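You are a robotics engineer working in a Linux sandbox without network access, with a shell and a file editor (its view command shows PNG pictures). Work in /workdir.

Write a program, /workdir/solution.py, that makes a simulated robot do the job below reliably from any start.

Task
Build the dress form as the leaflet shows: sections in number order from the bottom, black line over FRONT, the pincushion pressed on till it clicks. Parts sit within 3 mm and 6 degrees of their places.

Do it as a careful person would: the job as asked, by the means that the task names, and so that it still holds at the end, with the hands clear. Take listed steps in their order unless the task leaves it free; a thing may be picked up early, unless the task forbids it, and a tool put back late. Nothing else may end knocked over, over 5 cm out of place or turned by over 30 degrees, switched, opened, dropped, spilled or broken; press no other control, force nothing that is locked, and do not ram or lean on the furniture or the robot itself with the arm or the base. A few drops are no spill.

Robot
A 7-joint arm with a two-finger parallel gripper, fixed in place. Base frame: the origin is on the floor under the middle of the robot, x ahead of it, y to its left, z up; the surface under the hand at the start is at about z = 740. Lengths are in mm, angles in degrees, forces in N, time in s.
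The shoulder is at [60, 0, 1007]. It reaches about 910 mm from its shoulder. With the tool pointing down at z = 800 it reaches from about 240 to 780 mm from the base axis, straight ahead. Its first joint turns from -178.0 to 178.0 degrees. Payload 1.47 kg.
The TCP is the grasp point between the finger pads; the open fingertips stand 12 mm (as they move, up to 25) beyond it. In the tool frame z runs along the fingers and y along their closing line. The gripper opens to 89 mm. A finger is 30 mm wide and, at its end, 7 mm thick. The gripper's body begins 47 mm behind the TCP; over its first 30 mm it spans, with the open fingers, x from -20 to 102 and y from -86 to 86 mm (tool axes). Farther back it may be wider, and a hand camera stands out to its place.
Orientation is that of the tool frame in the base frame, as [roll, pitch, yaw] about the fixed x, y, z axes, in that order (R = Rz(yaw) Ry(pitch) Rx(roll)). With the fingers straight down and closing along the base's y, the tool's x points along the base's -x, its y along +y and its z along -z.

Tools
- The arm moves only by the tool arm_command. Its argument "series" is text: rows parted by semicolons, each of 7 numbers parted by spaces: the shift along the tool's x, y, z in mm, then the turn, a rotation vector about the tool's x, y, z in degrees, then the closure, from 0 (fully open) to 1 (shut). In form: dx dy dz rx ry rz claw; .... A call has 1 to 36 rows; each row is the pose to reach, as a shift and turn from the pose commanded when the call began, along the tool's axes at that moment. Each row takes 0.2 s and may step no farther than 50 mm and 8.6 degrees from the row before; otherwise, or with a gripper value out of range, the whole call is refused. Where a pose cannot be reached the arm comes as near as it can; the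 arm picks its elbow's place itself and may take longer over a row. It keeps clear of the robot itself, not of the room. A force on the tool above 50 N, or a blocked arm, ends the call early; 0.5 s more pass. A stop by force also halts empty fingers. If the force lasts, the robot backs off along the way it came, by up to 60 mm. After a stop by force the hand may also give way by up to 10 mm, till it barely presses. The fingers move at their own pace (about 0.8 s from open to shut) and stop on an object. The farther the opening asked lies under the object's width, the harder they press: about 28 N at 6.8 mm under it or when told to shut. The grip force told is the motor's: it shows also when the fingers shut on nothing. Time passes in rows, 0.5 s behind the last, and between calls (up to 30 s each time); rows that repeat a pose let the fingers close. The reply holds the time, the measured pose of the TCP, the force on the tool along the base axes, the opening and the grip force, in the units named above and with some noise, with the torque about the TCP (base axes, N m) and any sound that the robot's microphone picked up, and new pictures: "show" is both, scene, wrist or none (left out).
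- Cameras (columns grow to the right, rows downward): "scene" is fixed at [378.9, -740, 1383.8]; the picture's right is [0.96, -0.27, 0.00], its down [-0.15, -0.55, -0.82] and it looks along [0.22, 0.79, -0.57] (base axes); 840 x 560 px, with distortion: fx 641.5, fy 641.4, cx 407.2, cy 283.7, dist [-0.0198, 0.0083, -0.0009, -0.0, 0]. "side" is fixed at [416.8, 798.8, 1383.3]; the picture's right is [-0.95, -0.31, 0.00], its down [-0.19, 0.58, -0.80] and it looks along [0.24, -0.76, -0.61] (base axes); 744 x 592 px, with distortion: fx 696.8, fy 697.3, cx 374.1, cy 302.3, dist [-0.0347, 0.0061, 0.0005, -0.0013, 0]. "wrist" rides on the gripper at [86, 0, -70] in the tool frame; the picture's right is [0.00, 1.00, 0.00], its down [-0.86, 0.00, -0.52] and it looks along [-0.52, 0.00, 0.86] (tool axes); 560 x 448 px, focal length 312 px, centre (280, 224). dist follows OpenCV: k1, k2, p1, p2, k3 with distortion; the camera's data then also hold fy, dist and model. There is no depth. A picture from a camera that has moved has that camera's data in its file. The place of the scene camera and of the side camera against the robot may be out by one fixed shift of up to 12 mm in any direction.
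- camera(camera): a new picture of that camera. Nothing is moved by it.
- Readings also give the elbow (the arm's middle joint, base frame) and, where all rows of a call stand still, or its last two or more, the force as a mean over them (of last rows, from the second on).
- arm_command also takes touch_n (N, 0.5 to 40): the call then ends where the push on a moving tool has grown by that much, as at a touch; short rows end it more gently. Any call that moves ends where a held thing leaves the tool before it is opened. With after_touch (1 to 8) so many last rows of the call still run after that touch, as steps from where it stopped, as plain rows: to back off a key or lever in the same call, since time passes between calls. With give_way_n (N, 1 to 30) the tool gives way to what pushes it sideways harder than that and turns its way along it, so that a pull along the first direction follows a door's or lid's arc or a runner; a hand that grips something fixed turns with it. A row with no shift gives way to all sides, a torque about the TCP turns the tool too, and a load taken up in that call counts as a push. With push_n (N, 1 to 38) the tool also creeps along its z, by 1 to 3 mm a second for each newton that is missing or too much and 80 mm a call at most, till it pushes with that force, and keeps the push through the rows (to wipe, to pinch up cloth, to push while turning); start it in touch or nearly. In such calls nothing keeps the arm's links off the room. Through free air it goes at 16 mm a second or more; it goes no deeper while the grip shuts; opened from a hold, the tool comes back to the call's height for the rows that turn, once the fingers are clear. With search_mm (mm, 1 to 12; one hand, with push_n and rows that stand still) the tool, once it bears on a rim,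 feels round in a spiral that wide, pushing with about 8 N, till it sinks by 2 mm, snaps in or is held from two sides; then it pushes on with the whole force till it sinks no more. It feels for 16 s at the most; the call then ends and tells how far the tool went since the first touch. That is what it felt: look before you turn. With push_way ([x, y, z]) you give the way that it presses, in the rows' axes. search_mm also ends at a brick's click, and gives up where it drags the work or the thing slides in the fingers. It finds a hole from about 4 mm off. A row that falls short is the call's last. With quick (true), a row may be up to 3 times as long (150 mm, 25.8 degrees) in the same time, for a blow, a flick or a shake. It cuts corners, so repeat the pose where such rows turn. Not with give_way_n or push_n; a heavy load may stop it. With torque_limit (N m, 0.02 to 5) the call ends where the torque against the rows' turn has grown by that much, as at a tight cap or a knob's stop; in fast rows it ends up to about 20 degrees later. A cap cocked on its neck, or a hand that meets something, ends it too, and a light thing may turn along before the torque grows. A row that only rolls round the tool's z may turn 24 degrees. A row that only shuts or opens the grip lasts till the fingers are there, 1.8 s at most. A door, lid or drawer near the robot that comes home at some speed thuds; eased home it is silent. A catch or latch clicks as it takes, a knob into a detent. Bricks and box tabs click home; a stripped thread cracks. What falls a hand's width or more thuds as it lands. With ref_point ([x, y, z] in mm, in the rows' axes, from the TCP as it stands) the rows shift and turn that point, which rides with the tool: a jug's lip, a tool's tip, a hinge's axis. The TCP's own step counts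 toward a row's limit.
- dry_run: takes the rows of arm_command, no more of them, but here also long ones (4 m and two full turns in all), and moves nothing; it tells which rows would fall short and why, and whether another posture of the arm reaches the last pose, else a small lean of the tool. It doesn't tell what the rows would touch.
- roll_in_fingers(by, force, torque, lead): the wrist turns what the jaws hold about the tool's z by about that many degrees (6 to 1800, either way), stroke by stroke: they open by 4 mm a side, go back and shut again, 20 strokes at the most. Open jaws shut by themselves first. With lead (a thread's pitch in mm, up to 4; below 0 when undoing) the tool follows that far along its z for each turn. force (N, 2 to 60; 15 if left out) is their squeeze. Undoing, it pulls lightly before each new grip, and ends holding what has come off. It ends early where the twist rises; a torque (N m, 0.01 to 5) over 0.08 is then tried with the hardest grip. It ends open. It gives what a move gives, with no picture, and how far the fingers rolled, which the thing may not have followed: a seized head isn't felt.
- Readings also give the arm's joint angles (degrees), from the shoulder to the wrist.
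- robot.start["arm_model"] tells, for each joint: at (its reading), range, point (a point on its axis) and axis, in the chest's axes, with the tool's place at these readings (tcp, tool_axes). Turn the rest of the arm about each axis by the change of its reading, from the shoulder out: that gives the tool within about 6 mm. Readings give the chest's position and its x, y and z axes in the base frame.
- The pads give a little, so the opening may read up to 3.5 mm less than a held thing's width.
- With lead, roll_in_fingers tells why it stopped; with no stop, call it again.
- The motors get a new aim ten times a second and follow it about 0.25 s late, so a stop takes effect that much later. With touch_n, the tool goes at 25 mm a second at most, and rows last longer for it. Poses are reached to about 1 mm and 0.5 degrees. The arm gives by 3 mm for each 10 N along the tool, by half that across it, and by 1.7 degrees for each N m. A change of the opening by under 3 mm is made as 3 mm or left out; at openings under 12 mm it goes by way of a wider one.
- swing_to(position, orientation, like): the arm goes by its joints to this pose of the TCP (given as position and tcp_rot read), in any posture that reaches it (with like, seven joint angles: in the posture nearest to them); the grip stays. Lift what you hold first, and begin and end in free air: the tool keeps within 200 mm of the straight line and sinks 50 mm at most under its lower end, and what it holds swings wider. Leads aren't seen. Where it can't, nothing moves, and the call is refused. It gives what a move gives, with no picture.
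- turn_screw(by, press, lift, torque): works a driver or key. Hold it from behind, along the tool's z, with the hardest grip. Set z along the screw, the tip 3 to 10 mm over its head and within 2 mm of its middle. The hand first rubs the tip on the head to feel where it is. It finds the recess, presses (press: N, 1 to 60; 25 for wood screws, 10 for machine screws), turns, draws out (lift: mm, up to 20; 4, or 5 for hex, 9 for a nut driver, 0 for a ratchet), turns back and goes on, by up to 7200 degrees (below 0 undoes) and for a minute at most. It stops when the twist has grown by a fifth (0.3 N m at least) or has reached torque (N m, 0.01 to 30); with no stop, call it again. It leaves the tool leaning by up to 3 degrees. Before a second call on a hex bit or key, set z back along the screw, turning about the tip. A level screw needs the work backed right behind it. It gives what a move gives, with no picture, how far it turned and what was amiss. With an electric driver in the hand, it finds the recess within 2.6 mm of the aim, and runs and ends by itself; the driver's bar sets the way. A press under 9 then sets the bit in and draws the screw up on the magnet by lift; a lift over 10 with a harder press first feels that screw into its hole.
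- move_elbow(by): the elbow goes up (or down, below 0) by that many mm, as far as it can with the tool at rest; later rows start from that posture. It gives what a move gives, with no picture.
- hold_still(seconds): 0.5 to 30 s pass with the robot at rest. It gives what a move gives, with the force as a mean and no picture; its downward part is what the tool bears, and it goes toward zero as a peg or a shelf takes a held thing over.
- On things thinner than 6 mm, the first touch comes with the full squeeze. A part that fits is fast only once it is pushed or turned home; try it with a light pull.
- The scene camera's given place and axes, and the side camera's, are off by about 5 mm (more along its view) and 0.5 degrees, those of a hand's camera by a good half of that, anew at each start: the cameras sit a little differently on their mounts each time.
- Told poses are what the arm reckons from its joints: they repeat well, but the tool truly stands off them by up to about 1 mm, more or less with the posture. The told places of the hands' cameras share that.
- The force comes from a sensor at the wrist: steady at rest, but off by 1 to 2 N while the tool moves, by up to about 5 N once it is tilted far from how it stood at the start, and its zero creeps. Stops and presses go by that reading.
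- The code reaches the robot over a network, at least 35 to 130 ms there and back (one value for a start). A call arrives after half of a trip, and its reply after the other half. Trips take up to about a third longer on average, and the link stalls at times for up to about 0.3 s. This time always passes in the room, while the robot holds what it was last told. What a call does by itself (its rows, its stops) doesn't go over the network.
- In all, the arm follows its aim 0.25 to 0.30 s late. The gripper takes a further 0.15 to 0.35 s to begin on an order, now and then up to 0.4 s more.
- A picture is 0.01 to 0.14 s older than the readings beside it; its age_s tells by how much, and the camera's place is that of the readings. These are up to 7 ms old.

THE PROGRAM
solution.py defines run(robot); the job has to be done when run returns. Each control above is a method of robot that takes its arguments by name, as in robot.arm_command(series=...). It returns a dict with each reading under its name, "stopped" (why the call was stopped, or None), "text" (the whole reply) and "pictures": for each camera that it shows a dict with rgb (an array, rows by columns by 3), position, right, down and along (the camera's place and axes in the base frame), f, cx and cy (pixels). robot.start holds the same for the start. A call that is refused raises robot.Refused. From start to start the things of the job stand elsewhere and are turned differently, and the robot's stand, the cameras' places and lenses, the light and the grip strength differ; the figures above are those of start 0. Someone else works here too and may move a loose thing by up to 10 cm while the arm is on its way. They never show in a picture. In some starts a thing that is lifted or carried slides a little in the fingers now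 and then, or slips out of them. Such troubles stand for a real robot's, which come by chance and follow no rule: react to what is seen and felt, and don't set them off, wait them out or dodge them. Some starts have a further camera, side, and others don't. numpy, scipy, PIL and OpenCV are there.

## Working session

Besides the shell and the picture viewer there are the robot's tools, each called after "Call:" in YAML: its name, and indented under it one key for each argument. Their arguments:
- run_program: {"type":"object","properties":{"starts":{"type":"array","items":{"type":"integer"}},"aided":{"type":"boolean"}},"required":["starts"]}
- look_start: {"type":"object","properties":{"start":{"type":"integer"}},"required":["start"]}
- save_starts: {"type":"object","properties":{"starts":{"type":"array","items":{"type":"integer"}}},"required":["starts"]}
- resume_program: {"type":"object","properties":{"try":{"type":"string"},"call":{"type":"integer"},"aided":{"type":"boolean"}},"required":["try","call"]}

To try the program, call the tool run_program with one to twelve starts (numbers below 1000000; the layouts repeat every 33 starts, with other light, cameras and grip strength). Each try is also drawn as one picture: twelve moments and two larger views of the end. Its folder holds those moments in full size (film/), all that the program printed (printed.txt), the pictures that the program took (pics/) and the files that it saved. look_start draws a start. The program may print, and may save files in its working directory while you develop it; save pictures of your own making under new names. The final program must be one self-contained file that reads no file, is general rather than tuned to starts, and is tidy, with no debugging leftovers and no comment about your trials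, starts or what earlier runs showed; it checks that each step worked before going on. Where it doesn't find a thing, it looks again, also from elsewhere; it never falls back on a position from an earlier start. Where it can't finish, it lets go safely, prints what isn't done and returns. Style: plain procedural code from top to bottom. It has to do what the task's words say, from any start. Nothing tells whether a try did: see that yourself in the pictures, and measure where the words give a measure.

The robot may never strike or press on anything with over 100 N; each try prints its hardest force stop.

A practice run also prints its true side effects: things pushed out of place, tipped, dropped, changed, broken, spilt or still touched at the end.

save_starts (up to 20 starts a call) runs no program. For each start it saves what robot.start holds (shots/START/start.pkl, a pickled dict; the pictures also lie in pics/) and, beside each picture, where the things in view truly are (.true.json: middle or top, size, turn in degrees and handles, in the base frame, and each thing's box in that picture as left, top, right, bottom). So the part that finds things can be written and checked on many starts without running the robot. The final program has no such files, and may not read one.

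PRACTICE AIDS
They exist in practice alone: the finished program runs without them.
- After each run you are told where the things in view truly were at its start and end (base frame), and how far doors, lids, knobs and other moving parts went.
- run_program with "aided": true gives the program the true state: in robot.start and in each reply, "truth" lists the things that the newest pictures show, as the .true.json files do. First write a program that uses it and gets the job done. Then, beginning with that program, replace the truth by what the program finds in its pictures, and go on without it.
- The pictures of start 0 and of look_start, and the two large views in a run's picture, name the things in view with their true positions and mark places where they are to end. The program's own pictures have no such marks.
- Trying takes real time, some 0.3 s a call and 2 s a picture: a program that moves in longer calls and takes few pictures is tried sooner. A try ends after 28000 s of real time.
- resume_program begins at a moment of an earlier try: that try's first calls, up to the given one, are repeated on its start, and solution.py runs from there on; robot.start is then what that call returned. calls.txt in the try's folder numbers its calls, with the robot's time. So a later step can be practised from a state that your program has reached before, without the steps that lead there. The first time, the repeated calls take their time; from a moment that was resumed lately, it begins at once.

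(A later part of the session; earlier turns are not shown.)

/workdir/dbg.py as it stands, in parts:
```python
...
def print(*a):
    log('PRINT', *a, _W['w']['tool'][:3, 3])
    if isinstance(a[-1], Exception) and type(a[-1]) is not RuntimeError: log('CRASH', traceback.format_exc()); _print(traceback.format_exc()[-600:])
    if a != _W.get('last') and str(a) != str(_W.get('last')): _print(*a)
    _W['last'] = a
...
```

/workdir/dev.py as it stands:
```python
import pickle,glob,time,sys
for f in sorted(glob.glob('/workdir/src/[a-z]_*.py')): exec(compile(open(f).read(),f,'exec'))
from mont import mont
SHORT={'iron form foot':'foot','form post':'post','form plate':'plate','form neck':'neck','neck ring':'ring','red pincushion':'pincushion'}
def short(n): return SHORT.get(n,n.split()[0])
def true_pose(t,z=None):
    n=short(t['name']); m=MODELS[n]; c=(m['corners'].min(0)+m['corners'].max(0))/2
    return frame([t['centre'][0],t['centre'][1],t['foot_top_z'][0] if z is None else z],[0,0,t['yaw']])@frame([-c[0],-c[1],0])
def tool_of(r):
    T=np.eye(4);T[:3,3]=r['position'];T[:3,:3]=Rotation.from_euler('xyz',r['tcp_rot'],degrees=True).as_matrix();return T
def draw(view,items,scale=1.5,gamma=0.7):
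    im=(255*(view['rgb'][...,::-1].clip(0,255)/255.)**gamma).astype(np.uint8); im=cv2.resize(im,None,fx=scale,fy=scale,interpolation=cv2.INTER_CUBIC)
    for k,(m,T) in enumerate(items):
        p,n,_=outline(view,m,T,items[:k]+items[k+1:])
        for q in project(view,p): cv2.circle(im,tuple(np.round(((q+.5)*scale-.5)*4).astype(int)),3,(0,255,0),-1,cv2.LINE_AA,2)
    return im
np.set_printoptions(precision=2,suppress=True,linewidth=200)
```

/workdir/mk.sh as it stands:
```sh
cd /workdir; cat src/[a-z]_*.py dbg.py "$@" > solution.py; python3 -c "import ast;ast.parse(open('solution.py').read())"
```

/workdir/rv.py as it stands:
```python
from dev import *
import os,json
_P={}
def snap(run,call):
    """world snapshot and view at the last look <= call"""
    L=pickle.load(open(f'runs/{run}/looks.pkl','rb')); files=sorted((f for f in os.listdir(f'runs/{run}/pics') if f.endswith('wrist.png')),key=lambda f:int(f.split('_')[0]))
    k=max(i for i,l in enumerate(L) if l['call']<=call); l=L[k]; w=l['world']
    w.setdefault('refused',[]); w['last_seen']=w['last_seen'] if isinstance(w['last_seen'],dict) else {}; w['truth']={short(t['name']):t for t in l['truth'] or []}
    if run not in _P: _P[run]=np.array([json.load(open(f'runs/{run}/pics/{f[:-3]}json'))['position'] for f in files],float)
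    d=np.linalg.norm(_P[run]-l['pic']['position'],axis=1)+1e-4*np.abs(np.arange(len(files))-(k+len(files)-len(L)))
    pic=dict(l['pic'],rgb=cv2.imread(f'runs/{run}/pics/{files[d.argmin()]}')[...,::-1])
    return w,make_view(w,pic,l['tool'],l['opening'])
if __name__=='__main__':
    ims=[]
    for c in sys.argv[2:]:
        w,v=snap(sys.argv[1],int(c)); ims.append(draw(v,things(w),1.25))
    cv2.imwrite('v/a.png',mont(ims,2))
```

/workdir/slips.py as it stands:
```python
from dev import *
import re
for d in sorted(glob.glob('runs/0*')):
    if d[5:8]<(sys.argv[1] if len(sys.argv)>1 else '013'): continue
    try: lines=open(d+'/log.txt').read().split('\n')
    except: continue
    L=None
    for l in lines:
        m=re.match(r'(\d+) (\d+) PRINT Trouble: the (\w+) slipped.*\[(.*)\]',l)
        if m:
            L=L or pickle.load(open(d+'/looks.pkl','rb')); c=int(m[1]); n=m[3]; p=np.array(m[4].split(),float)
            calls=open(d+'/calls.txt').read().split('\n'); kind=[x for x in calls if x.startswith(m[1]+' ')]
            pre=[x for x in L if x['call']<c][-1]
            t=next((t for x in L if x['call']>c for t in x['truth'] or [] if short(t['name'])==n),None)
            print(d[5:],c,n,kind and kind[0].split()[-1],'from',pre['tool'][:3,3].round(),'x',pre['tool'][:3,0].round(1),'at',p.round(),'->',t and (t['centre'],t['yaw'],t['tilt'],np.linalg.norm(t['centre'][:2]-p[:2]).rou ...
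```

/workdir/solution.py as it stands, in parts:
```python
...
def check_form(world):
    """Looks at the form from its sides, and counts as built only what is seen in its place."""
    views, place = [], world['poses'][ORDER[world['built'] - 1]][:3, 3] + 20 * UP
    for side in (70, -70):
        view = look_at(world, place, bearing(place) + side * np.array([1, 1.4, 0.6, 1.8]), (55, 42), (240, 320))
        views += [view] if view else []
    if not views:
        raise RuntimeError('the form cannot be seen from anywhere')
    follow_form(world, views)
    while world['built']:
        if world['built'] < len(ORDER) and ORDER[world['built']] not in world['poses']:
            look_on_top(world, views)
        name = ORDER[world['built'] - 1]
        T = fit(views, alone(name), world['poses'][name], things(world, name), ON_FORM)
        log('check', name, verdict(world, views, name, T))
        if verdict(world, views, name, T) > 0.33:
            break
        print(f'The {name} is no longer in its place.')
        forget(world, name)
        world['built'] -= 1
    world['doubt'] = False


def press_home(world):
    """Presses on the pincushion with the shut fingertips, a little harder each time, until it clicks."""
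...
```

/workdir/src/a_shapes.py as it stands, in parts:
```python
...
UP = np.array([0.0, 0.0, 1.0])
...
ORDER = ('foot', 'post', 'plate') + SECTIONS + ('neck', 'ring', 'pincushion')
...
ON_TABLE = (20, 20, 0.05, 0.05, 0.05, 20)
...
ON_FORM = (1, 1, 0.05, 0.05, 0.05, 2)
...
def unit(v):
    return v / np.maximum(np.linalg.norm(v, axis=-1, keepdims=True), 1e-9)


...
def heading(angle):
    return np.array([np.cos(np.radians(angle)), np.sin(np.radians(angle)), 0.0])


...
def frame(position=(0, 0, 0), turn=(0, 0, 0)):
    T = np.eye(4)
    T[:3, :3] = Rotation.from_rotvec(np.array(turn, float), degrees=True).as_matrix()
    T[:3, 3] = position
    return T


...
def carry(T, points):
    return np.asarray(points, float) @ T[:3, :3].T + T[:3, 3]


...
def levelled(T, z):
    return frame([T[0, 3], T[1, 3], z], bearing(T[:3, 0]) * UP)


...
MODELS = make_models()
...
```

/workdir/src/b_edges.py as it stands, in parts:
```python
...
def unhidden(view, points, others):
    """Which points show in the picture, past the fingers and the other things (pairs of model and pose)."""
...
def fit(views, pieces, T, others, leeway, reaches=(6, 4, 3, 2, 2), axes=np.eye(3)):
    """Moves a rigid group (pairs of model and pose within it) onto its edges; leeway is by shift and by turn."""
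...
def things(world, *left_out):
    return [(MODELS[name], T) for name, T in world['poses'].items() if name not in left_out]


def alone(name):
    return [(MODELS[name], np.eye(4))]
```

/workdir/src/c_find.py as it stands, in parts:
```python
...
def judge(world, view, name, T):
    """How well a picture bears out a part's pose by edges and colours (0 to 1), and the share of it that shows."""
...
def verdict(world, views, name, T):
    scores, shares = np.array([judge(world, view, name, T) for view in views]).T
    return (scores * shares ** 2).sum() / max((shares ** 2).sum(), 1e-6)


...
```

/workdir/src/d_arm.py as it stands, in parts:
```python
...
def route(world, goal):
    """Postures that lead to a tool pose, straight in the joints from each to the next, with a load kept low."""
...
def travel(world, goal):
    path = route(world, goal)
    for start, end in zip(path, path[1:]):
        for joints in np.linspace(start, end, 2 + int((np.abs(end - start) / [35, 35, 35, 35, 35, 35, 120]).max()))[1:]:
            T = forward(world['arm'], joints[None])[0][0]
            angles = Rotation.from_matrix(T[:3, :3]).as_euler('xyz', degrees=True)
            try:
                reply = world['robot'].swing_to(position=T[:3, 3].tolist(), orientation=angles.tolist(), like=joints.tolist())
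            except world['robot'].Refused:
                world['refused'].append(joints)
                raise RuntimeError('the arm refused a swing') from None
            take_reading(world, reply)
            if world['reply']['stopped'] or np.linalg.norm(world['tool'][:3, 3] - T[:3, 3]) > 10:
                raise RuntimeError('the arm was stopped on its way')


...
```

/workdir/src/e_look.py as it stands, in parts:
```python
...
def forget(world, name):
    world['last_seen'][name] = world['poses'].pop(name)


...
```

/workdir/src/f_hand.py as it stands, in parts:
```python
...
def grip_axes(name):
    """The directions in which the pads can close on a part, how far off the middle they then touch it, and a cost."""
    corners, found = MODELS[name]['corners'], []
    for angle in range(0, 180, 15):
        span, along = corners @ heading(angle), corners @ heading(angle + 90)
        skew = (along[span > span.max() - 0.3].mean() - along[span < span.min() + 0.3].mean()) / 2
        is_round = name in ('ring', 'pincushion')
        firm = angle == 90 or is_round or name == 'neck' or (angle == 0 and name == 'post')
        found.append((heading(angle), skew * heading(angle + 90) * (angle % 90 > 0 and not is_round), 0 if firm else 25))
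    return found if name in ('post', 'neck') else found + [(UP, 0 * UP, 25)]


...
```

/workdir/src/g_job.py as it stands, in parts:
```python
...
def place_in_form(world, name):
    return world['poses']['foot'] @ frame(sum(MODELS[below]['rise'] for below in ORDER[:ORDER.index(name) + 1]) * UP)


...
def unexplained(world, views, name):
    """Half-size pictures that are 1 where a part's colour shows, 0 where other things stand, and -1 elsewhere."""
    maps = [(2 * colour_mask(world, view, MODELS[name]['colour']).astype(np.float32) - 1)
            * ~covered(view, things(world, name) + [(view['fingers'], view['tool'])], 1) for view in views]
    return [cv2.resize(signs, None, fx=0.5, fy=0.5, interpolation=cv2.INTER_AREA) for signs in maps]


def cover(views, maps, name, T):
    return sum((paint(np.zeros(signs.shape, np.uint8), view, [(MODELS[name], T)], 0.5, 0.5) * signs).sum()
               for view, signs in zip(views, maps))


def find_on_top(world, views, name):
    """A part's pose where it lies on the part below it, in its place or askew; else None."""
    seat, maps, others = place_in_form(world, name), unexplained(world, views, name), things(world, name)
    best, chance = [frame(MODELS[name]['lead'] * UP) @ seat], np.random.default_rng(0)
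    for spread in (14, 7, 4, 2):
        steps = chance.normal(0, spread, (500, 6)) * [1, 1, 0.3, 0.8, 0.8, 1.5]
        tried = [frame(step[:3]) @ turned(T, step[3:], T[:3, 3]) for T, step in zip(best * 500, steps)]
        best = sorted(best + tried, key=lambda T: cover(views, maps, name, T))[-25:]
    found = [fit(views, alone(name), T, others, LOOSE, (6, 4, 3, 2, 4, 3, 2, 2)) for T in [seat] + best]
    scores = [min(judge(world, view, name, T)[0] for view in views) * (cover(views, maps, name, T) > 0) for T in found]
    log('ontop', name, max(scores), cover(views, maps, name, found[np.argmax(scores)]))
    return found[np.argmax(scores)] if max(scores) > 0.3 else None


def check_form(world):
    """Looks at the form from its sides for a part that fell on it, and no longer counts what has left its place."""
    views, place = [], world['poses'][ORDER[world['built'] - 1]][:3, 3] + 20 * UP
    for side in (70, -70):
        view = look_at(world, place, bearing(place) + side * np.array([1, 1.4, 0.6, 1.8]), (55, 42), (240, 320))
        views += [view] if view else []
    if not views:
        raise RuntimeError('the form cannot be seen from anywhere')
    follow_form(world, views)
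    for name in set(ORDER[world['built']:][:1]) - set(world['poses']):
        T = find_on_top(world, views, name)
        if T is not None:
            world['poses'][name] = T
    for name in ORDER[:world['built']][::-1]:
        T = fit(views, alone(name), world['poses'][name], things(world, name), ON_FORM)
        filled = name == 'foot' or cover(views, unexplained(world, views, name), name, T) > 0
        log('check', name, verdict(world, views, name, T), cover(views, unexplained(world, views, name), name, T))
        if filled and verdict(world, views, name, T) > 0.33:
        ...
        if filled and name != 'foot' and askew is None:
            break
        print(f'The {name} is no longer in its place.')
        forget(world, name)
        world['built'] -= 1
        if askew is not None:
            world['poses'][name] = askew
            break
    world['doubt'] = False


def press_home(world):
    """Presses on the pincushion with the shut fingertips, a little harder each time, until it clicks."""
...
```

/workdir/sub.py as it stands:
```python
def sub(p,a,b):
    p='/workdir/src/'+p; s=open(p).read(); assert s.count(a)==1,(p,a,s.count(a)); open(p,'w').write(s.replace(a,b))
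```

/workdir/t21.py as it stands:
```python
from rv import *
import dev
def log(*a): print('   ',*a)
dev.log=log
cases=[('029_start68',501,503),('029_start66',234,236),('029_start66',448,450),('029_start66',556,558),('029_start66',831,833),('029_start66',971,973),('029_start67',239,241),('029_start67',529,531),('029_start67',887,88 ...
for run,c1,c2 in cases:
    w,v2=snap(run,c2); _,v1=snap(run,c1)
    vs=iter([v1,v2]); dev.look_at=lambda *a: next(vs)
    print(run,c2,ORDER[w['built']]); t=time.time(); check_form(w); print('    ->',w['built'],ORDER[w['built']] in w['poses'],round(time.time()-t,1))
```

```bash
cd /workdir; python3 - <<'EOF'
p='src/g_job.py'; s=open(p).read()
a=s.index("    for name in set(ORDER[world['built']:][:1])"); b=s.index("    world['doubt'] = False\n\n\ndef press_home")
s=s[:a]+'''    while world['built']:
        name, due = (ORDER + ORDER[-1:])[world['built'] - 1:][:2]
        T = None if due in world['poses'] else find_on_top(world, views, due)
        if T is not None:
            world['poses'][due] = T
            break
        T = fit(views, alone(name), world['poses'][name], things(world, name), ON_FORM)
        log('check', name, verdict(world, views, name, T), cover(views, unexplained(world, views, name), name, T))
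        if cover(views, unexplained(world, views, name), name, T) > -40:
            if verdict(world, views, name, T) > 0.33 or (name != 'foot' and find_on_top(world, views, name) is None):
                break
        print(f'The {name} is no longer in its place.')
        forget(world, name)
        world['built'] -= 1
'''+s[b:]
s=s.replace("* (cover(views, maps, name, T) > 0) for T in found]","* (cover(views, maps, name, T) > 30) for T in found]")
open(p,'w').write(s)
EOF
cat >> t21.py <<'EOF'
print('--- pretend one or two more were built')
for run,c1,c2 in cases:
    w,v2=snap(run,c2); _,v1=snap(run,c1)
    b=w['built']
    if run+str(c2) in ('029_start66236','029_start66558','029_start66973','029_start67889','029_start68131','029_start68503'):
        for n in ORDER[b:b+1]: w['poses'][n]=place_in_form(w,n); w['built']+=1
        vs=iter([v1,v2]); dev.look_at=lambda *a: next(vs)
        print(run,c2,'really',b); check_form(w); print('    ->',w['built'],ORDER[w['built']] in w['poses'])
EOF
python3 t21.py | grep -v form
```

```text
029_start68 503 waist
    ontop waist 0.7883033354570381 811.75
    -> 7 True 2.2
029_start66 236 plate
    ontop plate 0.0 -1552.5
    check post 0.8347062893548943 715.75
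    -> 2 False 1.9
029_start66 450 haunch
    ontop haunch 0.6135723450959355 583.25
    -> 5 True 2.4
029_start66 558 belly
    ontop belly 0.0 -232.0
    check haunch 0.5808755615945016 521.75
    -> 6 False 2.4
029_start66 833 chest
    ontop chest 0.6321417420287733 666.25
    -> 11 True 2.6
029_start66 973 neck
    ontop neck 0.0 -433.75
    check shoulder 0.5336760721462417 73.75
    -> 13 False 2.2
029_start67 241 plate
    ontop plate 0.0 -1247.5
    check post 0.6698785292553107 694.5
    -> 2 False 1.8
029_start67 531 midriff
    ontop midriff 0.6323916763013607 615.5
    -> 8 True 2.3
029_start67 889 ring
    ontop ring 0.0 -168.25
    check neck 0.6753544589730907 338.0
    -> 14 False 1.9
029_start68 131 post
    ontop post 0.0 -599.75
    check foot 0.7422615515542439 3655.0
    -> 1 False 1.6
029_start68 359 haunch
    ontop haunch 0.7546701137815419 728.75
    -> 5 True 2.4
--- pretend one or two more were built
029_start68 503 really 7
    check waist 0.19384398925676677 134.25
    ontop waist 0.7883033354570381 811.75
The waist is no longer in its place.
    ontop waist 0.7883033354570381 811.75
    -> 7 True
029_start66 236 really 2
    check plate 0.01983539551736955 -1533.0
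The plate is no longer in its place.
    ontop plate 0.0 -1556.75
    check post 0.839005842191325 716.5
    -> 2 False
029_start66 558 really 6
    check belly 0.29285351233792134 -259.75
The belly is no longer in its place.
    ontop belly 0.0 -232.0
    check haunch 0.5808755615945016 521.75
    -> 6 False
029_start66 973 really 13
    check neck 0.08881902466993072 -442.5
The neck is no longer in its place.
    ontop neck 0.0 -433.75
    check shoulder 0.5336760721462417 73.75
    -> 13 False
029_start67 889 really 14
    check ring 0.00024099179093193415 -159.5
The ring is no longer in its place.
    ontop ring 0.0 -168.25
    check neck 0.6753544589730907 338.0
    -> 14 False
029_start68 131 really 1
    check post 0.003673965845252 -671.0
The post is no longer in its place.
    ontop post 0.0 -634.75
    check foot 0.7438619336447599 3654.5
    -> 1 False
```

```bash
cd /workdir; python3 - <<'EOF'
from sub import sub
sub('g_job.py',"name, due = (ORDER + ORDER[-1:])[world['built'] - 1:][:2]","name, due = ORDER[world['built'] - 1], ORDER[min(world['built'], len(ORDER) - 1)]")
EOF
cat > clean.sh <<'EOF'
cd /workdir; cat src/[a-z]_*.py | grep -v '^ *log(' > solution.py; python3 -c "import solution"; awk 'length>120 {print FILENAME": "FNR": "length}' solution.py; python3 -m pyflakes solution.py 2>/dev/null; wc -l solution.py
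EOF
sh clean.sh; awk 'length>120 && $0 !~ /^ *log\(/ {print FILENAME": "$0}' src/*.py
```

```text
solution.py: 361: 123
solution.py: 436: 122
solution.py: 482: 123
solution.py: 571: 122
solution.py: 631: 127
solution.py: 751: 128
solution.py: 807: 126
solution.py: 920: 121
solution.py: 1010: 128
solution.py: 1050: 121
solution.py: 1058: 121
solution.py: 1181: 121
solution.py: 1182: 123
1635 solution.py
src/b_edges.py:             world['poses'][name] = levelled(frame([x, y, 0]) @ world['poses'][name] @ frame(turn=yaw * UP), world['table'])
src/c_find.py:     if unit(view['camera'][:3, 3] - points[0]) @ T[:3, 2] < 0.35 or not unhidden(view, points, things(world, name)).all():
src/c_find.py:     return [frame(turn=yaw * UP) @ tilt for i, tilt in enumerate(tilts) for yaw in range(0, 360 if i else period or 1, 15)]
src/c_find.py:     probes = np.array([carry(lean, np.c_[border[:, :2] + way * border[:, 2:], np.zeros(len(border))]) for way in (7, -7)])
src/d_arm.py:         step = np.degrees(np.linalg.solve(rates @ rates.transpose(0, 2, 1) + 25 * np.eye(6), rates @ error[..., None]))[..., 0]
src/d_arm.py:     world['tool'] = frame(reply['position'], Rotation.from_euler('xyz', reply['tcp_rot'], degrees=True).as_rotvec(degrees=True))
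src/d_arm.py:                 reply = world['robot'].swing_to(position=T[:3, 3].tolist(), orientation=angles.tolist(), like=joints.tolist())
src/e_look.py:     T = levelled(fit(views, alone('foot'), world['poses']['foot'], others, ON_TABLE, (8, 6, 4, 3, 2, 2)), world['table'])
src/e_look.py:         score, best = max(((min(judge(world, view, name, T)[0] for view in views), T) for T in found), key=lambda pair: pair[0])
src/f_hand.py:         found.append((heading(angle), skew * heading(angle + 90) * (angle % 90 > 0 and not is_round), 0 if firm else 25))
src/f_hand.py:     middle = carry(T, UP * {'post': 48, 'ring': 6.5, 'pincushion': 14}.get(name, MODELS[name]['wall'][..., 2].max() / 2))
src/f_hand.py:     poses = {other: T for other, T in {**world['last_seen'], **world['poses']}.items() if other not in (name, 'leaflet')}
src/f_hand.py:     return np.min([np.linalg.norm((places - carry(T, MODELS[other]['middle']))[..., :2], axis=-1) - MODELS[other]['radius']
```

```bash
cd /workdir; python3 - <<'EOF'
from sub import sub
sub('b_edges.py','''            world['poses'][name] = levelled(frame([x, y, 0]) @ world['poses'][name] @ frame(turn=yaw * UP), world['table'])
''','''            T = frame([x, y, 0]) @ world['poses'][name] @ frame(turn=yaw * UP)
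            world['poses'][name] = levelled(T, world['table'])
''')
sub('c_find.py','''    if unit(view['camera'][:3, 3] - points[0]) @ T[:3, 2] < 0.35 or not unhidden(view, points, things(world, name)).all():
''','''    facing = unit(view['camera'][:3, 3] - points[0]) @ T[:3, 2]
    if facing < 0.35 or not unhidden(view, points, things(world, name)).all():
''')
sub('c_find.py','''    return [frame(turn=yaw * UP) @ tilt for i, tilt in enumerate(tilts) for yaw in range(0, 360 if i else period or 1, 15)]
''','''    return [frame(turn=yaw * UP) @ tilt
            for i, tilt in enumerate(tilts) for yaw in range(0, 360 if i else period or 1, 15)]
''')
sub('c_find.py','''    probes = np.array([carry(lean, np.c_[border[:, :2] + way * border[:, 2:], np.zeros(len(border))]) for way in (7, -7)])
''','''    probes = carry(lean, [np.c_[border[:, :2] + way * border[:, 2:], np.zeros(len(border))] for way in (7, -7)])
''')
sub('d_arm.py','''        step = np.degrees(np.linalg.solve(rates @ rates.transpose(0, 2, 1) + 25 * np.eye(6), rates @ error[..., None]))[..., 0]
''','''        damped = rates @ rates.transpose(0, 2, 1) + 25 * np.eye(6)
        step = np.degrees(np.linalg.solve(damped, rates @ error[..., None]))[..., 0]
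''')
sub('d_arm.py','''    world['tool'] = frame(reply['position'], Rotation.from_euler('xyz', reply['tcp_rot'], degrees=True).as_rotvec(degrees=True))
''','''    turn = Rotation.from_euler('xyz', reply['tcp_rot'], degrees=True)
    world['tool'] = frame(reply['position'], turn.as_rotvec(degrees=True))
''')
sub('d_arm.py','''    path = route(world, goal)
    for start, end in zip(path, path[1:]):
        for joints in np.linspace(start, end, 2 + int((np.abs(end - start) / [35, 35, 35, 35, 35, 35, 120]).max()))[1:]:
''','''    """Swings the arm to a tool pose along a clear route."""
    path, robot = route(world, goal), world['robot']
    for start, end in zip(path, path[1:]):
        swings = 1 + int((np.abs(end - start) / [35, 35, 35, 35, 35, 35, 120]).max())
        for joints in np.linspace(start, end, swings + 1)[1:]:
''')
sub('d_arm.py','''                reply = world['robot'].swing_to(position=T[:3, 3].tolist(), orientation=angles.tolist(), like=joints.tolist())
            except world['robot'].Refused:''','''                reply = robot.swing_to(position=T[:3, 3].tolist(), orientation=angles.tolist(), like=joints.tolist())
            except robot.Refused:''')
sub('e_look.py','''    T = levelled(fit(views, alone('foot'), world['poses']['foot'], others, ON_TABLE, (8, 6, 4, 3, 2, 2)), world['table'])
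''','''    T = fit(views, alone('foot'), world['poses']['foot'], others, ON_TABLE, (8, 6, 4, 3, 2, 2))
    T = levelled(T, world['table'])
''')
sub('e_look.py','''        score, best = max(((min(judge(world, view, name, T)[0] for view in views), T) for T in found), key=lambda pair: pair[0])
        T = best if score > 0.35 else T
''','''        scores = [min(judge(world, view, name, guess)[0] for view in views) for guess in found]
        T = found[np.argmax(scores)] if max(scores) > 0.35 else T
''')
sub('f_hand.py','''        is_round = name in ('ring', 'pincushion')
        firm = angle == 90 or is_round or name == 'neck' or (angle == 0 and name == 'post')
        found.append((heading(angle), skew * heading(angle + 90) * (angle % 90 > 0 and not is_round), 0 if firm else 25))
''','''        is_round = name in ('ring', 'pincushion')
        skew *= angle % 90 > 0 and not is_round
        firm = angle == 90 or is_round or name == 'neck' or (angle == 0 and name == 'post')
        found.append((heading(angle), skew * heading(angle + 90), 0 if firm else 25))
''')
sub('f_hand.py','''    middle = carry(T, UP * {'post': 48, 'ring': 6.5, 'pincushion': 14}.get(name, MODELS[name]['wall'][..., 2].max() / 2))
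''','''    height = {'post': 48, 'ring': 6.5, 'pincushion': 14}.get(name, MODELS[name]['wall'][..., 2].max() / 2)
    middle = carry(T, height * UP)
''')
sub('f_hand.py','''    poses = {other: T for other, T in {**world['last_seen'], **world['poses']}.items() if other not in (name, 'leaflet')}
    return np.min([np.linalg.norm((places - carry(T, MODELS[other]['middle']))[..., :2], axis=-1) - MODELS[other]['radius']
                   for other, T in poses.items()], 0) - MODELS[name]['radius']
''','''    others = things({'poses': {**world['last_seen'], **world['poses']}}, name, 'leaflet')
    return np.min([np.linalg.norm((places - carry(T, model['middle']))[..., :2], axis=-1) - model['radius']
                   for model, T in others], 0) - MODELS[name]['radius']
''')
EOF
sh clean.sh; python3 t21.py | grep -- '->' | tr '\n' ' '; sh mk.sh x_drop2.py
```

```text
1645 solution.py
    -> 7 True 2.3     -> 2 False 1.9     -> 5 True 2.4     -> 6 False 2.3     -> 11 True 2.4     -> 13 False 2.2     -> 2 False 1.8     -> 8 True 2.3     -> 14 False 1.8     -> 1 False 1.6     -> 5 True 2.3     -> 7 True     -> 2 False     -> 6 False     -> 13 False     -> 14 False     -> 1 False 
```

Call:
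run_program:
  starts: [69,70,71]
  aided: true

```text
start 69: the program ran to its end; ended at 2009 s after 1416 calls; force stops 0; side effects: none; picture: runs/030_start69/film.png
truly, at the start (base frame, mm): iron form foot middle [589.0, 99.0, 755.0], turned -95.0 degrees; form post middle [758.0, -196.0, 774.0], turned -104.0 degrees; form plate middle [428.0, 116.0, 753.0], turned -11.0 degrees; seat section middle [669.0, -107.0, 751.0], turned -95.0 degrees; hip section middle [549.0, 235.0, 751.0], turned -131.0 degrees; haunch section middle [560.0, -217.0, 751.0], turned -34.0 degrees; belly section middle [641.0, 232.0, 751.0], turned -89.0 degrees; waist section middle [761.0, -33.0, 751.0], turned -108.0 degrees; midriff section middle [557.0, -50.0, 751.0], turned -127.0 degrees; rib section middle [781.0, 375.0, 751.0], turned -54.0 degrees; bust section middle [673.0, -223.0, 751.0], turned -72.0 degrees; chest section middle [639.0, 360.0, 751.0], turned -56.0 degrees; shoulder section middle [724.0, 226.0, 751.0], turned -76.0 degrees; form neck middle [859.0, -200.0, 759.0], turned -32.0 degrees; neck ring middle [711.0, 128.0, 744.0], turned -171.0 degrees; red pincushion middle [686.0, 16.0, 754.0], turned -149.0 degrees
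truly, at the end (base frame, mm): iron form foot middle [589.0, 99.0, 755.0], turned -95.0 degrees; form post middle [589.0, 99.0, 786.0], turned 175.0 degrees; form plate middle [589.0, 99.0, 819.0], turned -95.0 degrees; seat section middle [591.0, 99.0, 837.0], turned -95.0 degrees; hip section middle [592.0, 99.0, 854.0], turned -95.0 degrees; haunch section middle [591.0, 99.0, 871.0], turned -95.0 degrees; belly section middle [590.0, 99.0, 888.0], turned -95.0 degrees; waist section middle [588.0, 99.0, 905.0], turned -95.0 degrees; midriff section middle [587.0, 99.0, 922.0], turned -95.0 degrees; rib section middle [584.0, 100.0, 939.0], turned -96.0 degrees; bust section middle [585.0, 100.0, 956.0], turned -95.0 degrees; chest section middle [587.0, 100.0, 973.0], turned -95.0 degrees; shoulder section middle [589.0, 100.0, 990.0], turned -95.0 degrees; form neck middle [590.0, 100.0, 1014.0], turned -95.0 degrees; neck ring middle [590.0, 100.0, 1020.0], turned 127.0 degrees; red pincushion middle [590.0, 100.0, 1038.0], turned 179.0 degrees
Trouble: the shoulder slipped out of the fingers
Trouble: the post slipped out of the fingers
Trouble: the plate slipped out of the fingers
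Trouble: the seat slipped out of the fingers
Trouble: the hip slipped out of the fingers
Trouble: the haunch slipped out of the fingers
Trouble: the waist slipped out of the fingers
Trouble: the bust slipped out of the fingers
Trouble: the ring slipped out of the fingers
Trouble: the pincushion slipped out of the fingers
The dress form is built, and the pincushion has clicked home.
built 16 cpu 112

start 70: the program ran to its end; ended at 1863 s after 1302 calls; force stops 0; side effects: none; picture: runs/030_start70/film.png
truly, at the start (base frame, mm): iron form foot middle [531.0, -28.0, 755.0], turned -79.0 degrees; form post middle [435.0, -33.0, 774.0], turned 25.0 degrees; form plate middle [531.0, 126.0, 753.0], turned 74.0 degrees; seat section middle [612.0, -163.0, 751.0], turned -54.0 degrees; hip section middle [622.0, 276.0, 751.0], turned -113.0 degrees; haunch section middle [404.0, -200.0, 751.0], turned 102.0 degrees; belly section middle [611.0, 130.0, 751.0], turned -95.0 degrees; waist section middle [628.0, -266.0, 751.0], turned -92.0 degrees; midriff section middle [501.0, -217.0, 751.0], turned -116.0 degrees; rib section middle [826.0, 271.0, 751.0], turned 137.0 degrees; bust section middle [507.0, -319.0, 751.0], turned -72.0 degrees; chest section middle [391.0, 242.0, 751.0], turned -50.0 degrees; shoulder section middle [704.0, 149.0, 751.0], turned -116.0 degrees; form neck middle [671.0, -54.0, 759.0], turned -70.0 degrees; neck ring middle [665.0, 31.0, 744.0], turned 68.0 degrees; red pincushion middle [726.0, 20.0, 754.0], turned 88.0 degrees
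truly, at the end (base frame, mm): iron form foot middle [531.0, -28.0, 755.0], turned -79.0 degrees; form post middle [531.0, -27.0, 786.0], turned 11.0 degrees; form plate middle [531.0, -27.0, 819.0], turned 101.0 degrees; seat section middle [534.0, -27.0, 837.0], turned -79.0 degrees; hip section middle [534.0, -27.0, 854.0], turned -79.0 degrees; haunch section middle [534.0, -27.0, 871.0], turned -79.0 degrees; belly section middle [532.0, -27.0, 888.0], turned -79.0 degrees; waist section middle [531.0, -27.0, 905.0], turned -79.0 degrees; midriff section middle [529.0, -27.0, 922.0], turned -79.0 degrees; rib section middle [527.0, -28.0, 939.0], turned -78.0 degrees; bust section middle [528.0, -28.0, 956.0], turned -78.0 degrees; chest section middle [529.0, -28.0, 973.0], turned -79.0 degrees; shoulder section middle [532.0, -27.0, 990.0], turned -79.0 degrees; form neck middle [533.0, -27.0, 1014.0], turned -79.0 degrees; neck ring middle [533.0, -27.0, 1020.0], turned 77.0 degrees; red pincushion middle [532.0, -27.0, 1038.0], turned -156.0 degrees
Trouble: the plate slipped out of the fingers
Trouble: the belly slipped out of the fingers
Trouble: the waist slipped out of the fingers
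Trouble: the rib slipped out of the fingers
Trouble: the bust slipped out of the fingers
Trouble: the chest slipped out of the fingers
Trouble: the neck slipped out of the fingers
Trouble: the ring slipped out of the fingers
Trouble: the pincushion slipped out of the fingers
The dress form is built, and the pincushion has clicked home.
built 16 cpu 105

start 71: the program ran to its end; ended at 1646 s after 1189 calls; force stops 0; side effects: none; picture: runs/030_start71/film.png
truly, at the start (base frame, mm): iron form foot middle [473.0, -76.0, 755.0], turned -31.0 degrees; form post middle [710.0, 6.0, 774.0], turned 10.0 degrees; form plate middle [382.0, 98.0, 753.0], turned 23.0 degrees; seat section middle [607.0, -219.0, 751.0], turned -75.0 degrees; hip section middle [624.0, 258.0, 751.0], turned -85.0 degrees; haunch section middle [394.0, -289.0, 751.0], turned 38.0 degrees; belly section middle [577.0, 83.0, 751.0], turned -48.0 degrees; waist section middle [713.0, -210.0, 751.0], turned -64.0 degrees; midriff section middle [498.0, -201.0, 751.0], turned -96.0 degrees; rib section middle [749.0, 231.0, 751.0], turned -79.0 degrees; bust section middle [534.0, -316.0, 751.0], turned -8.0 degrees; chest section middle [486.0, 83.0, 751.0], turned -95.0 degrees; shoulder section middle [668.0, 137.0, 751.0], turned -89.0 degrees; form neck middle [744.0, -307.0, 759.0], turned 120.0 degrees; neck ring middle [626.0, -34.0, 744.0], turned -111.0 degrees; red pincushion middle [727.0, -61.0, 754.0], turned 118.0 degrees
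truly, at the end (base frame, mm): iron form foot middle [473.0, -76.0, 755.0], turned -31.0 degrees; form post middle [473.0, -76.0, 786.0], turned -32.0 degrees; form plate middle [473.0, -76.0, 819.0], turned -32.0 degrees; seat section middle [474.0, -75.0, 837.0], turned -32.0 degrees; hip section middle [474.0, -74.0, 854.0], turned -32.0 degrees; haunch section middle [474.0, -74.0, 871.0], turned -32.0 degrees; belly section middle [473.0, -76.0, 888.0], turned -32.0 degrees; waist section middle [472.0, -77.0, 905.0], turned -32.0 degrees; midriff section middle [472.0, -78.0, 922.0], turned -32.0 degrees; rib section middle [470.0, -80.0, 939.0], turned -32.0 degrees; bust section middle [471.0, -80.0, 956.0], turned -32.0 degrees; chest section middle [472.0, -79.0, 973.0], turned -32.0 degrees; shoulder section middle [473.0, -77.0, 990.0], turned -32.0 degrees; form neck middle [473.0, -77.0, 1014.0], turned -32.0 degrees; neck ring middle [472.0, -77.0, 1020.0], turned -137.0 degrees; red pincushion middle [473.0, -77.0, 1038.0], turned 72.0 degrees
Trouble: the plate slipped out of the fingers
Trouble: the belly slipped out of the fingers
Trouble: the chest slipped out of the fingers
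Trouble: the shoulder slipped out of the fingers
Trouble: the neck slipped out of the fingers
Trouble: the pincushion slipped out of the fingers
The dress form is built, and the pincushion has clicked home.
built 16 cpu 86
```

```bash
cd /workdir; sh mk.sh
```

```text
(no output)
```

Call:
run_program:
  starts: [72,73,74,80,81,83]
  aided: true

```text
start 72: the program ran to its end; ended at 962 s after 686 calls; force stops 0; side effects: none; picture: runs/031_start72/film.png
truly, at the start (base frame, mm): iron form foot middle [523.0, 16.0, 755.0], turned -23.0 degrees; form post middle [345.0, -7.0, 774.0], turned 67.0 degrees; form plate middle [444.0, 204.0, 753.0], turned -168.0 degrees; seat section middle [602.0, -132.0, 751.0], turned -90.0 degrees; hip section middle [622.0, 306.0, 751.0], turned -103.0 degrees; haunch section middle [442.0, -257.0, 751.0], turned -87.0 degrees; belly section middle [595.0, 165.0, 751.0], turned -129.0 degrees; waist section middle [681.0, -139.0, 751.0], turned -96.0 degrees; midriff section middle [512.0, -97.0, 751.0], turned 7.0 degrees; rib section middle [804.0, 292.0, 751.0], turned -99.0 degrees; bust section middle [593.0, -258.0, 751.0], turned -84.0 degrees; chest section middle [492.0, 310.0, 751.0], turned -63.0 degrees; shoulder section middle [688.0, 188.0, 751.0], turned -88.0 degrees; form neck middle [442.0, -145.0, 759.0], turned 14.0 degrees; neck ring middle [368.0, 54.0, 744.0], turned -22.0 degrees; red pincushion middle [658.0, 47.0, 754.0], turned 60.0 degrees
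truly, at the end (base frame, mm): iron form foot middle [523.0, 16.0, 755.0], turned -23.0 degrees; form post middle [523.0, 16.0, 786.0], turned -23.0 degrees; form plate middle [523.0, 16.0, 819.0], turned 156.0 degrees; seat section middle [524.0, 18.0, 837.0], turned -24.0 degrees; hip section middle [524.0, 18.0, 854.0], turned -23.0 degrees; haunch section middle [524.0, 18.0, 871.0], turned -23.0 degrees; belly section middle [523.0, 17.0, 888.0], turned -23.0 degrees; waist section middle [522.0, 15.0, 905.0], turned -23.0 degrees; midriff section middle [522.0, 14.0, 922.0], turned -24.0 degrees; rib section middle [520.0, 11.0, 939.0], turned -24.0 degrees; bust section middle [521.0, 12.0, 956.0], turned -24.0 degrees; chest section middle [522.0, 13.0, 973.0], turned -23.0 degrees; shoulder section middle [523.0, 15.0, 990.0], turned -23.0 degrees; form neck middle [522.0, 16.0, 1014.0], turned -23.0 degrees; neck ring middle [522.0, 15.0, 1020.0], turned -40.0 degrees; red pincushion middle [522.0, 15.0, 1038.0], turned 18.0 degrees
The dress form is built, and the pincushion has clicked home.
built 16 cpu 34

start 73: the program ran to its end; ended at 1044 s after 739 calls; force stops 0; side effects: none; picture: runs/031_start73/film.png
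truly, at the start (base frame, mm): iron form foot middle [540.0, 80.0, 755.0], turned -90.0 degrees; form post middle [861.0, -169.0, 774.0], turned 3.0 degrees; form plate middle [358.0, 141.0, 753.0], turned -43.0 degrees; seat section middle [616.0, -94.0, 751.0], turned -88.0 degrees; hip section middle [630.0, 349.0, 751.0], turned -101.0 degrees; haunch section middle [452.0, -226.0, 751.0], turned -106.0 degrees; belly section middle [580.0, 218.0, 751.0], turned -81.0 degrees; waist section middle [645.0, 0.0, 751.0], turned 4.0 degrees; midriff section middle [398.0, -11.0, 751.0], turned 58.0 degrees; rib section middle [755.0, 379.0, 751.0], turned -68.0 degrees; bust section middle [573.0, -280.0, 751.0], turned 39.0 degrees; chest section middle [428.0, 289.0, 751.0], turned -111.0 degrees; shoulder section middle [709.0, 234.0, 751.0], turned -111.0 degrees; form neck middle [716.0, -104.0, 759.0], turned -172.0 degrees; neck ring middle [678.0, 79.0, 744.0], turned 7.0 degrees; red pincushion middle [717.0, -2.0, 754.0], turned -71.0 degrees
truly, at the end (base frame, mm): iron form foot middle [540.0, 80.0, 755.0], turned -90.0 degrees; form post middle [540.0, 80.0, 786.0], turned 0.0 degrees; form plate middle [540.0, 81.0, 819.0], turned 90.0 degrees; seat section middle [542.0, 81.0, 837.0], turned -90.0 degrees; hip section middle [542.0, 81.0, 854.0], turned -90.0 degrees; haunch section middle [542.0, 80.0, 871.0], turned -90.0 degrees; belly section middle [541.0, 81.0, 888.0], turned -90.0 degrees; waist section middle [540.0, 81.0, 905.0], turned -90.0 degrees; midriff section middle [538.0, 81.0, 922.0], turned -90.0 degrees; rib section middle [535.0, 81.0, 939.0], turned -90.0 degrees; bust section middle [537.0, 81.0, 956.0], turned -89.0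 degrees; chest section middle [538.0, 81.0, 973.0], turned -89.0 degrees; shoulder section middle [541.0, 81.0, 990.0], turned -89.0 degrees; form neck middle [542.0, 81.0, 1014.0], turned -89.0 degrees; neck ring middle [541.0, 81.0, 1020.0], turned -69.0 degrees; red pincushion middle [541.0, 81.0, 1038.0], turned -139.0 degrees
The neck is not where it was.
Trouble: the neck lies otherwise than planned for
The dress form is built, and the pincushion has clicked home.
built 16 cpu 41

start 74: the program ran to its end; ended at 1061 s after 790 calls; force stops 0; side effects: none; picture: runs/031_start74/film.png
truly, at the start (base frame, mm): iron form foot middle [520.0, 34.0, 755.0], turned -9.0 degrees; form post middle [751.0, -110.0, 774.0], turned 44.0 degrees; form plate middle [481.0, 164.0, 753.0], turned 119.0 degrees; seat section middle [651.0, -123.0, 751.0], turned -81.0 degrees; hip section middle [671.0, 354.0, 751.0], turned -93.0 degrees; haunch section middle [495.0, -224.0, 751.0], turned -67.0 degrees; belly section middle [630.0, 223.0, 751.0], turned 66.0 degrees; waist section middle [662.0, -19.0, 751.0], turned -77.0 degrees; midriff section middle [469.0, -82.0, 751.0], turned -75.0 degrees; rib section middle [769.0, 351.0, 751.0], turned -68.0 degrees; bust section middle [599.0, -242.0, 751.0], turned -70.0 degrees; chest section middle [459.0, 301.0, 751.0], turned -86.0 degrees; shoulder section middle [731.0, 144.0, 751.0], turned -128.0 degrees; form neck middle [828.0, -246.0, 759.0], turned -145.0 degrees; neck ring middle [746.0, 236.0, 744.0], turned 134.0 degrees; red pincushion middle [750.0, -32.0, 754.0], turned -2.0 degrees
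truly, at the end (base frame, mm): iron form foot middle [520.0, 34.0, 755.0], turned -9.0 degrees; form post middle [520.0, 34.0, 786.0], turned -9.0 degrees; form plate middle [520.0, 34.0, 819.0], turned 171.0 degrees; seat section middle [520.0, 36.0, 837.0], turned -9.0 degrees; hip section middle [520.0, 36.0, 854.0], turned -9.0 degrees; haunch section middle [520.0, 36.0, 871.0], turned -9.0 degrees; belly section middle [520.0, 35.0, 888.0], turned -9.0 degrees; waist section middle [520.0, 33.0, 905.0], turned -9.0 degrees; midriff section middle [520.0, 32.0, 922.0], turned -9.0 degrees; rib section middle [519.0, 29.0, 939.0], turned -9.0 degrees; bust section middle [519.0, 30.0, 956.0], turned -9.0 degrees; chest section middle [519.0, 31.0, 973.0], turned -9.0 degrees; shoulder section middle [519.0, 34.0, 990.0], turned -9.0 degrees; form neck middle [519.0, 35.0, 1014.0], turned -9.0 degrees; neck ring middle [519.0, 34.0, 1020.0], turned 127.0 degrees; red pincushion middle [519.0, 34.0, 1038.0], turned -7.0 degrees
Trouble: the fingers did not close on the ring as they should
The plate is not where it was.
Trouble: the plate has been moved
The dress form is built, and the pincushion has clicked home.
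built 16 cpu 41

start 80: the program ran to its end; ended at 978 s after 742 calls; force stops 0; side effects: none; picture: runs/031_start80/film.png
truly, at the start (base frame, mm): iron form foot middle [579.0, 11.0, 755.0], turned 176.0 degrees; form post middle [597.0, -87.0, 774.0], turned 97.0 degrees; form plate middle [376.0, -64.0, 753.0], turned -159.0 degrees; seat section middle [604.0, -179.0, 751.0], turned -98.0 degrees; hip section middle [621.0, 238.0, 751.0], turned -96.0 degrees; haunch section middle [451.0, -288.0, 751.0], turned 55.0 degrees; belly section middle [528.0, 139.0, 751.0], turned -101.0 degrees; waist section middle [731.0, -188.0, 751.0], turned -67.0 degrees; midriff section middle [506.0, -103.0, 751.0], turned 51.0 degrees; rib section middle [817.0, 229.0, 751.0], turned -93.0 degrees; bust section middle [630.0, -287.0, 751.0], turned -105.0 degrees; chest section middle [428.0, 245.0, 751.0], turned 143.0 degrees; shoulder section middle [731.0, 93.0, 751.0], turned -82.0 degrees; form neck middle [687.0, -29.0, 759.0], turned -92.0 degrees; neck ring middle [418.0, -181.0, 744.0], turned -119.0 degrees; red pincushion middle [734.0, -112.0, 754.0], turned 95.0 degrees
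truly, at the end (base frame, mm): iron form foot middle [579.0, 11.0, 755.0], turned 176.0 degrees; form post middle [579.0, 11.0, 786.0], turned -94.0 degrees; form plate middle [579.0, 12.0, 819.0], turned 176.0 degrees; seat section middle [579.0, 10.0, 837.0], turned 175.0 degrees; hip section middle [579.0, 9.0, 854.0], turned 176.0 degrees; haunch section middle [579.0, 9.0, 871.0], turned 176.0 degrees; belly section middle [580.0, 10.0, 888.0], turned 177.0 degrees; waist section middle [579.0, 11.0, 905.0], turned 177.0 degrees; midriff section middle [579.0, 13.0, 922.0], turned 177.0 degrees; rib section middle [580.0, 16.0, 939.0], turned 177.0 degrees; bust section middle [580.0, 15.0, 956.0], turned 177.0 degrees; chest section middle [580.0, 14.0, 973.0], turned 176.0 degrees; shoulder section middle [580.0, 11.0, 990.0], turned 176.0 degrees; form neck middle [579.0, 11.0, 1014.0], turned 176.0 degrees; neck ring middle [579.0, 11.0, 1020.0], turned 179.0 degrees; red pincushion middle [579.0, 12.0, 1038.0], turned -25.0 degrees
The dress form is built, and the pincushion has clicked home.
built 16 cpu 40

start 81: the program ran to its end; ended at 1064 s after 736 calls; force stops 0; side effects: none; picture: runs/031_start81/film.png
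truly, at the start (base frame, mm): iron form foot middle [609.0, -3.0, 755.0], turned -179.0 degrees; form post middle [698.0, -105.0, 774.0], turned -176.0 degrees; form plate middle [427.0, 176.0, 753.0], turned 153.0 degrees; seat section middle [605.0, -132.0, 751.0], turned -77.0 degrees; hip section middle [624.0, 340.0, 751.0], turned -103.0 degrees; haunch section middle [405.0, -148.0, 751.0], turned -71.0 degrees; belly section middle [532.0, 120.0, 751.0], turned -73.0 degrees; waist section middle [696.0, -227.0, 751.0], turned 70.0 degrees; midriff section middle [488.0, -122.0, 751.0], turned -95.0 degrees; rib section middle [769.0, 297.0, 751.0], turned -57.0 degrees; bust section middle [600.0, -275.0, 751.0], turned -108.0 degrees; chest section middle [517.0, 315.0, 751.0], turned -89.0 degrees; shoulder section middle [631.0, 191.0, 751.0], turned -101.0 degrees; form neck middle [724.0, -36.0, 759.0], turned 140.0 degrees; neck ring middle [429.0, 37.0, 744.0], turned 151.0 degrees; red pincushion middle [742.0, 117.0, 754.0], turned 76.0 degrees
truly, at the end (base frame, mm): iron form foot middle [609.0, -3.0, 755.0], turned -179.0 degrees; form post middle [609.0, -3.0, 786.0], turned 2.0 degrees; form plate middle [609.0, -4.0, 819.0], turned -178.0 degrees; seat section middle [609.0, -5.0, 837.0], turned -178.0 degrees; hip section middle [609.0, -6.0, 854.0], turned -178.0 degrees; haunch section middle [609.0, -6.0, 871.0], turned -178.0 degrees; belly section middle [609.0, -5.0, 888.0], turned -178.0 degrees; waist section middle [609.0, -3.0, 905.0], turned -178.0 degrees; midriff section middle [609.0, -2.0, 922.0], turned -179.0 degrees; rib section middle [609.0, 2.0, 939.0], turned -179.0 degrees; bust section middle [609.0, 1.0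, 956.0], turned -178.0 degrees; chest section middle [609.0, -1.0, 973.0], turned -179.0 degrees; shoulder section middle [609.0, -3.0, 990.0], turned -179.0 degrees; form neck middle [609.0, -3.0, 1014.0], turned -179.0 degrees; neck ring middle [609.0, -3.0, 1020.0], turned 54.0 degrees; red pincushion middle [609.0, -3.0, 1038.0], turned 1.0 degrees
The haunch is not where it was.
Trouble: the haunch lies otherwise than planned for
The dress form is built, and the pincushion has clicked home.
built 16 cpu 37

start 83: the program ran to its end; ended at 974 s after 720 calls; force stops 0; side effects: none; picture: runs/031_start83/film.png
truly, at the start (base frame, mm): iron form foot middle [441.0, -146.0, 755.0], turned -165.0 degrees; form post middle [737.0, -87.0, 774.0], turned 157.0 degrees; form plate middle [481.0, 35.0, 753.0], turned 15.0 degrees; seat section middle [613.0, -276.0, 751.0], turned -101.0 degrees; hip section middle [611.0, 157.0, 751.0], turned -87.0 degrees; haunch section middle [478.0, -394.0, 751.0], turned -52.0 degrees; belly section middle [579.0, -14.0, 751.0], turned 82.0 degrees; waist section middle [700.0, -258.0, 751.0], turned -97.0 degrees; midriff section middle [467.0, -289.0, 751.0], turned -78.0 degrees; rib section middle [769.0, 156.0, 751.0], turned 80.0 degrees; bust section middle [717.0, -373.0, 751.0], turned 153.0 degrees; chest section middle [456.0, 136.0, 751.0], turned -88.0 degrees; shoulder section middle [688.0, 103.0, 751.0], turned -80.0 degrees; form neck middle [614.0, -459.0, 759.0], turned -60.0 degrees; neck ring middle [623.0, -109.0, 744.0], turned -72.0 degrees; red pincushion middle [722.0, -163.0, 754.0], turned 125.0 degrees
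truly, at the end (base frame, mm): iron form foot middle [441.0, -146.0, 755.0], turned -165.0 degrees; form post middle [441.0, -146.0, 786.0], turned -75.0 degrees; form plate middle [441.0, -146.0, 819.0], turned 15.0 degrees; seat section middle [441.0, -148.0, 837.0], turned -164.0 degrees; hip section middle [442.0, -149.0, 854.0], turned -164.0 degrees; haunch section middle [442.0, -149.0, 871.0], turned -164.0 degrees; belly section middle [442.0, -148.0, 888.0], turned -164.0 degrees; waist section middle [441.0, -146.0, 905.0], turned -165.0 degrees; midriff section middle [441.0, -145.0, 922.0], turned -164.0 degrees; rib section middle [440.0, -142.0, 939.0], turned -164.0 degrees; bust section middle [440.0, -143.0, 956.0], turned -165.0 degrees; chest section middle [440.0, -144.0, 973.0], turned -165.0 degrees; shoulder section middle [441.0, -146.0, 990.0], turned -165.0 degrees; form neck middle [441.0, -147.0, 1014.0], turned -164.0 degrees; neck ring middle [441.0, -146.0, 1020.0], turned 155.0 degrees; red pincushion middle [441.0, -146.0, 1038.0], turned -43.0 degrees
The dress form is built, and the pincushion has clicked home.
built 16 cpu 33
```

```bash
cd /workdir; grep -n -B8 -A8 "did not close" runs/031_start74/log.txt | cut -c1-190; python3 slips.py 2>&1 | tail -5
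```

```text
5-66 104 load rib 0.82 [0.43 -0.23 0.10] [0.16 -0.03 0.04]
6-72 116 aside neck
7-76 123 grasp neck 0.00 [827.74 -245.08 740.43] [0.48 -0.22 -0.85] 0.53 33.80 33.00
8-89 143 load neck 0.87 [0.06 -0.39 0.45] [-0.15 -0.11 0.57]
9-89 143 rest neck [559.63 -359.67 740.43] 0.00 32.11
10-92 148 load neck 0.86 [0.49 0.30 -0.58] [-0.25 -0.13 0.19]
11-98 160 aside ring
12-101 166 grasp ring 0.00 [746.07 237.09 740.43] [0.26 0.08 -0.96] 0.28 32.40 10.49
13:113 183 PRINT Trouble: the fingers did not close on the ring as they should [750.70 238.60 770.80]
14-116 187 TRUEMOVE neck ring [746.00 236.00 744.00] [783.00 281.00 744.00] [33.00 33.00 9.00]
15-116 187 aside ring
16-118 192 grasp ring 0.00 [782.56 281.51 740.43] [0.45 0.12 -0.88] 0.47 32.40 23.91
17-139 219 load ring 0.61 [0.84 -0.27 -0.68] [-0.07 -2.34 -0.20]
18-139 219 rest ring [560.00 320.00 740.43] 0.00 30.74
19-142 223 load ring 0.74 [0.34 -0.14 0.00] [0.27 0.09 0.33]
20-148 235 aside pincushion
21-152 240 grasp pincushion 0.00 [750.06 -30.55 740.43] [0.07 -0.02 -1.00] 0.07 33.69 -6.52
030_start71 435 belly arm_command from [472. -76. 922.] x [ 0.9 -0.5  0. ] at [472. -75. 972.] -> ([473.0, -76.0, 888.0], -31.0, 0, np.float64(1.0))
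030_start71 697 chest arm_command from [ 473.  -76. 1008.] x [ 0.9 -0.5  0. ] at [ 476.  -74. 1052.] -> ([480.0, -77.0, 978.0], -34.0, 12, np.float64(5.0))
030_start71 807 shoulder arm_command from [ 474.  -76. 1025.] x [ 0.9 -0.5 -0. ] at [ 476.  -78. 1072.] -> ([485.0, -71.0, 994.0], -33.0, 16, np.float64(12.0))
030_start71 948 neck arm_command from [ 472.  -77. 1044.] x [-0.5 -0.8 -0. ] at [ 471.  -78. 1092.] -> ([478.0, -79.0, 1020.0], -10.0, 8, np.float64(7.0))
030_start71 1089 pincushion arm_command from [ 472.  -77. 1074.] x [ 0.5 -0.8  0. ] at [ 471.  -75. 1120.] -> ([473.0, -77.0, 1039.0], 84.0, 0, np.float64(2.0))
```

```bash
cd /workdir; sh clean.sh; python3 - <<'EOF'
import ast,collections
src=open('solution.py').read(); t=ast.parse(src)
loads=collections.Counter(n.id for n in ast.walk(t) if isinstance(n,ast.Name) and isinstance(n.ctx,ast.Load))
for n in t.body:
    if isinstance(n,ast.FunctionDef):
        if not loads[n.name]: print('unused fn',n.name)
        st={x.id for x in ast.walk(n) if isinstance(x,ast.Name) and isinstance(x.ctx,ast.Store)}|{a.arg for a in n.args.args}
        ld={x.id for x in ast.walk(n) if isinstance(x,ast.Name) and isinstance(x.ctx,ast.Load)}
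        if st-ld-{'_'}: print(n.name,st-ld-{'_'})
    if isinstance(n,ast.Assign) and not loads[n.targets[0].id]: print('unused',n.targets[0].id)
import builtins,solution
for n in t.body:
    if isinstance(n,ast.FunctionDef):
        st={x.id for x in ast.walk(n) if isinstance(x,ast.Name) and isinstance(x.ctx,ast.Store)}|{x.arg for x in ast.walk(n) if isinstance(x,ast.arg)}|{x.name for x in ast.walk(n) if isinstance(x,(ast.FunctionDef,ast.ExceptHandler))}
        u={x.id for x in ast.walk(n) if isinstance(x,ast.Name)}-st-set(dir(builtins))-set(dir(solution))
        if u: print('undefined',n.name,u)
EOF
grep -n "truth\|open(\|pickle\|log(" solution.py | cut -c1-120; md5sum solution.py; cp solution.py final_v1.py
```

```text
1645 solution.py
unused fn run
390:        logs = np.log(cv2.GaussianBlur(view['rgb'], (0, 0), 0.8) + 4) @ mix.T
988:        light = np.log(sample(view['tone'], project(view, points))[..., 0].clip(0) + 6)
36d164c07564b7aac1c047a8f526efc7  solution.py
```

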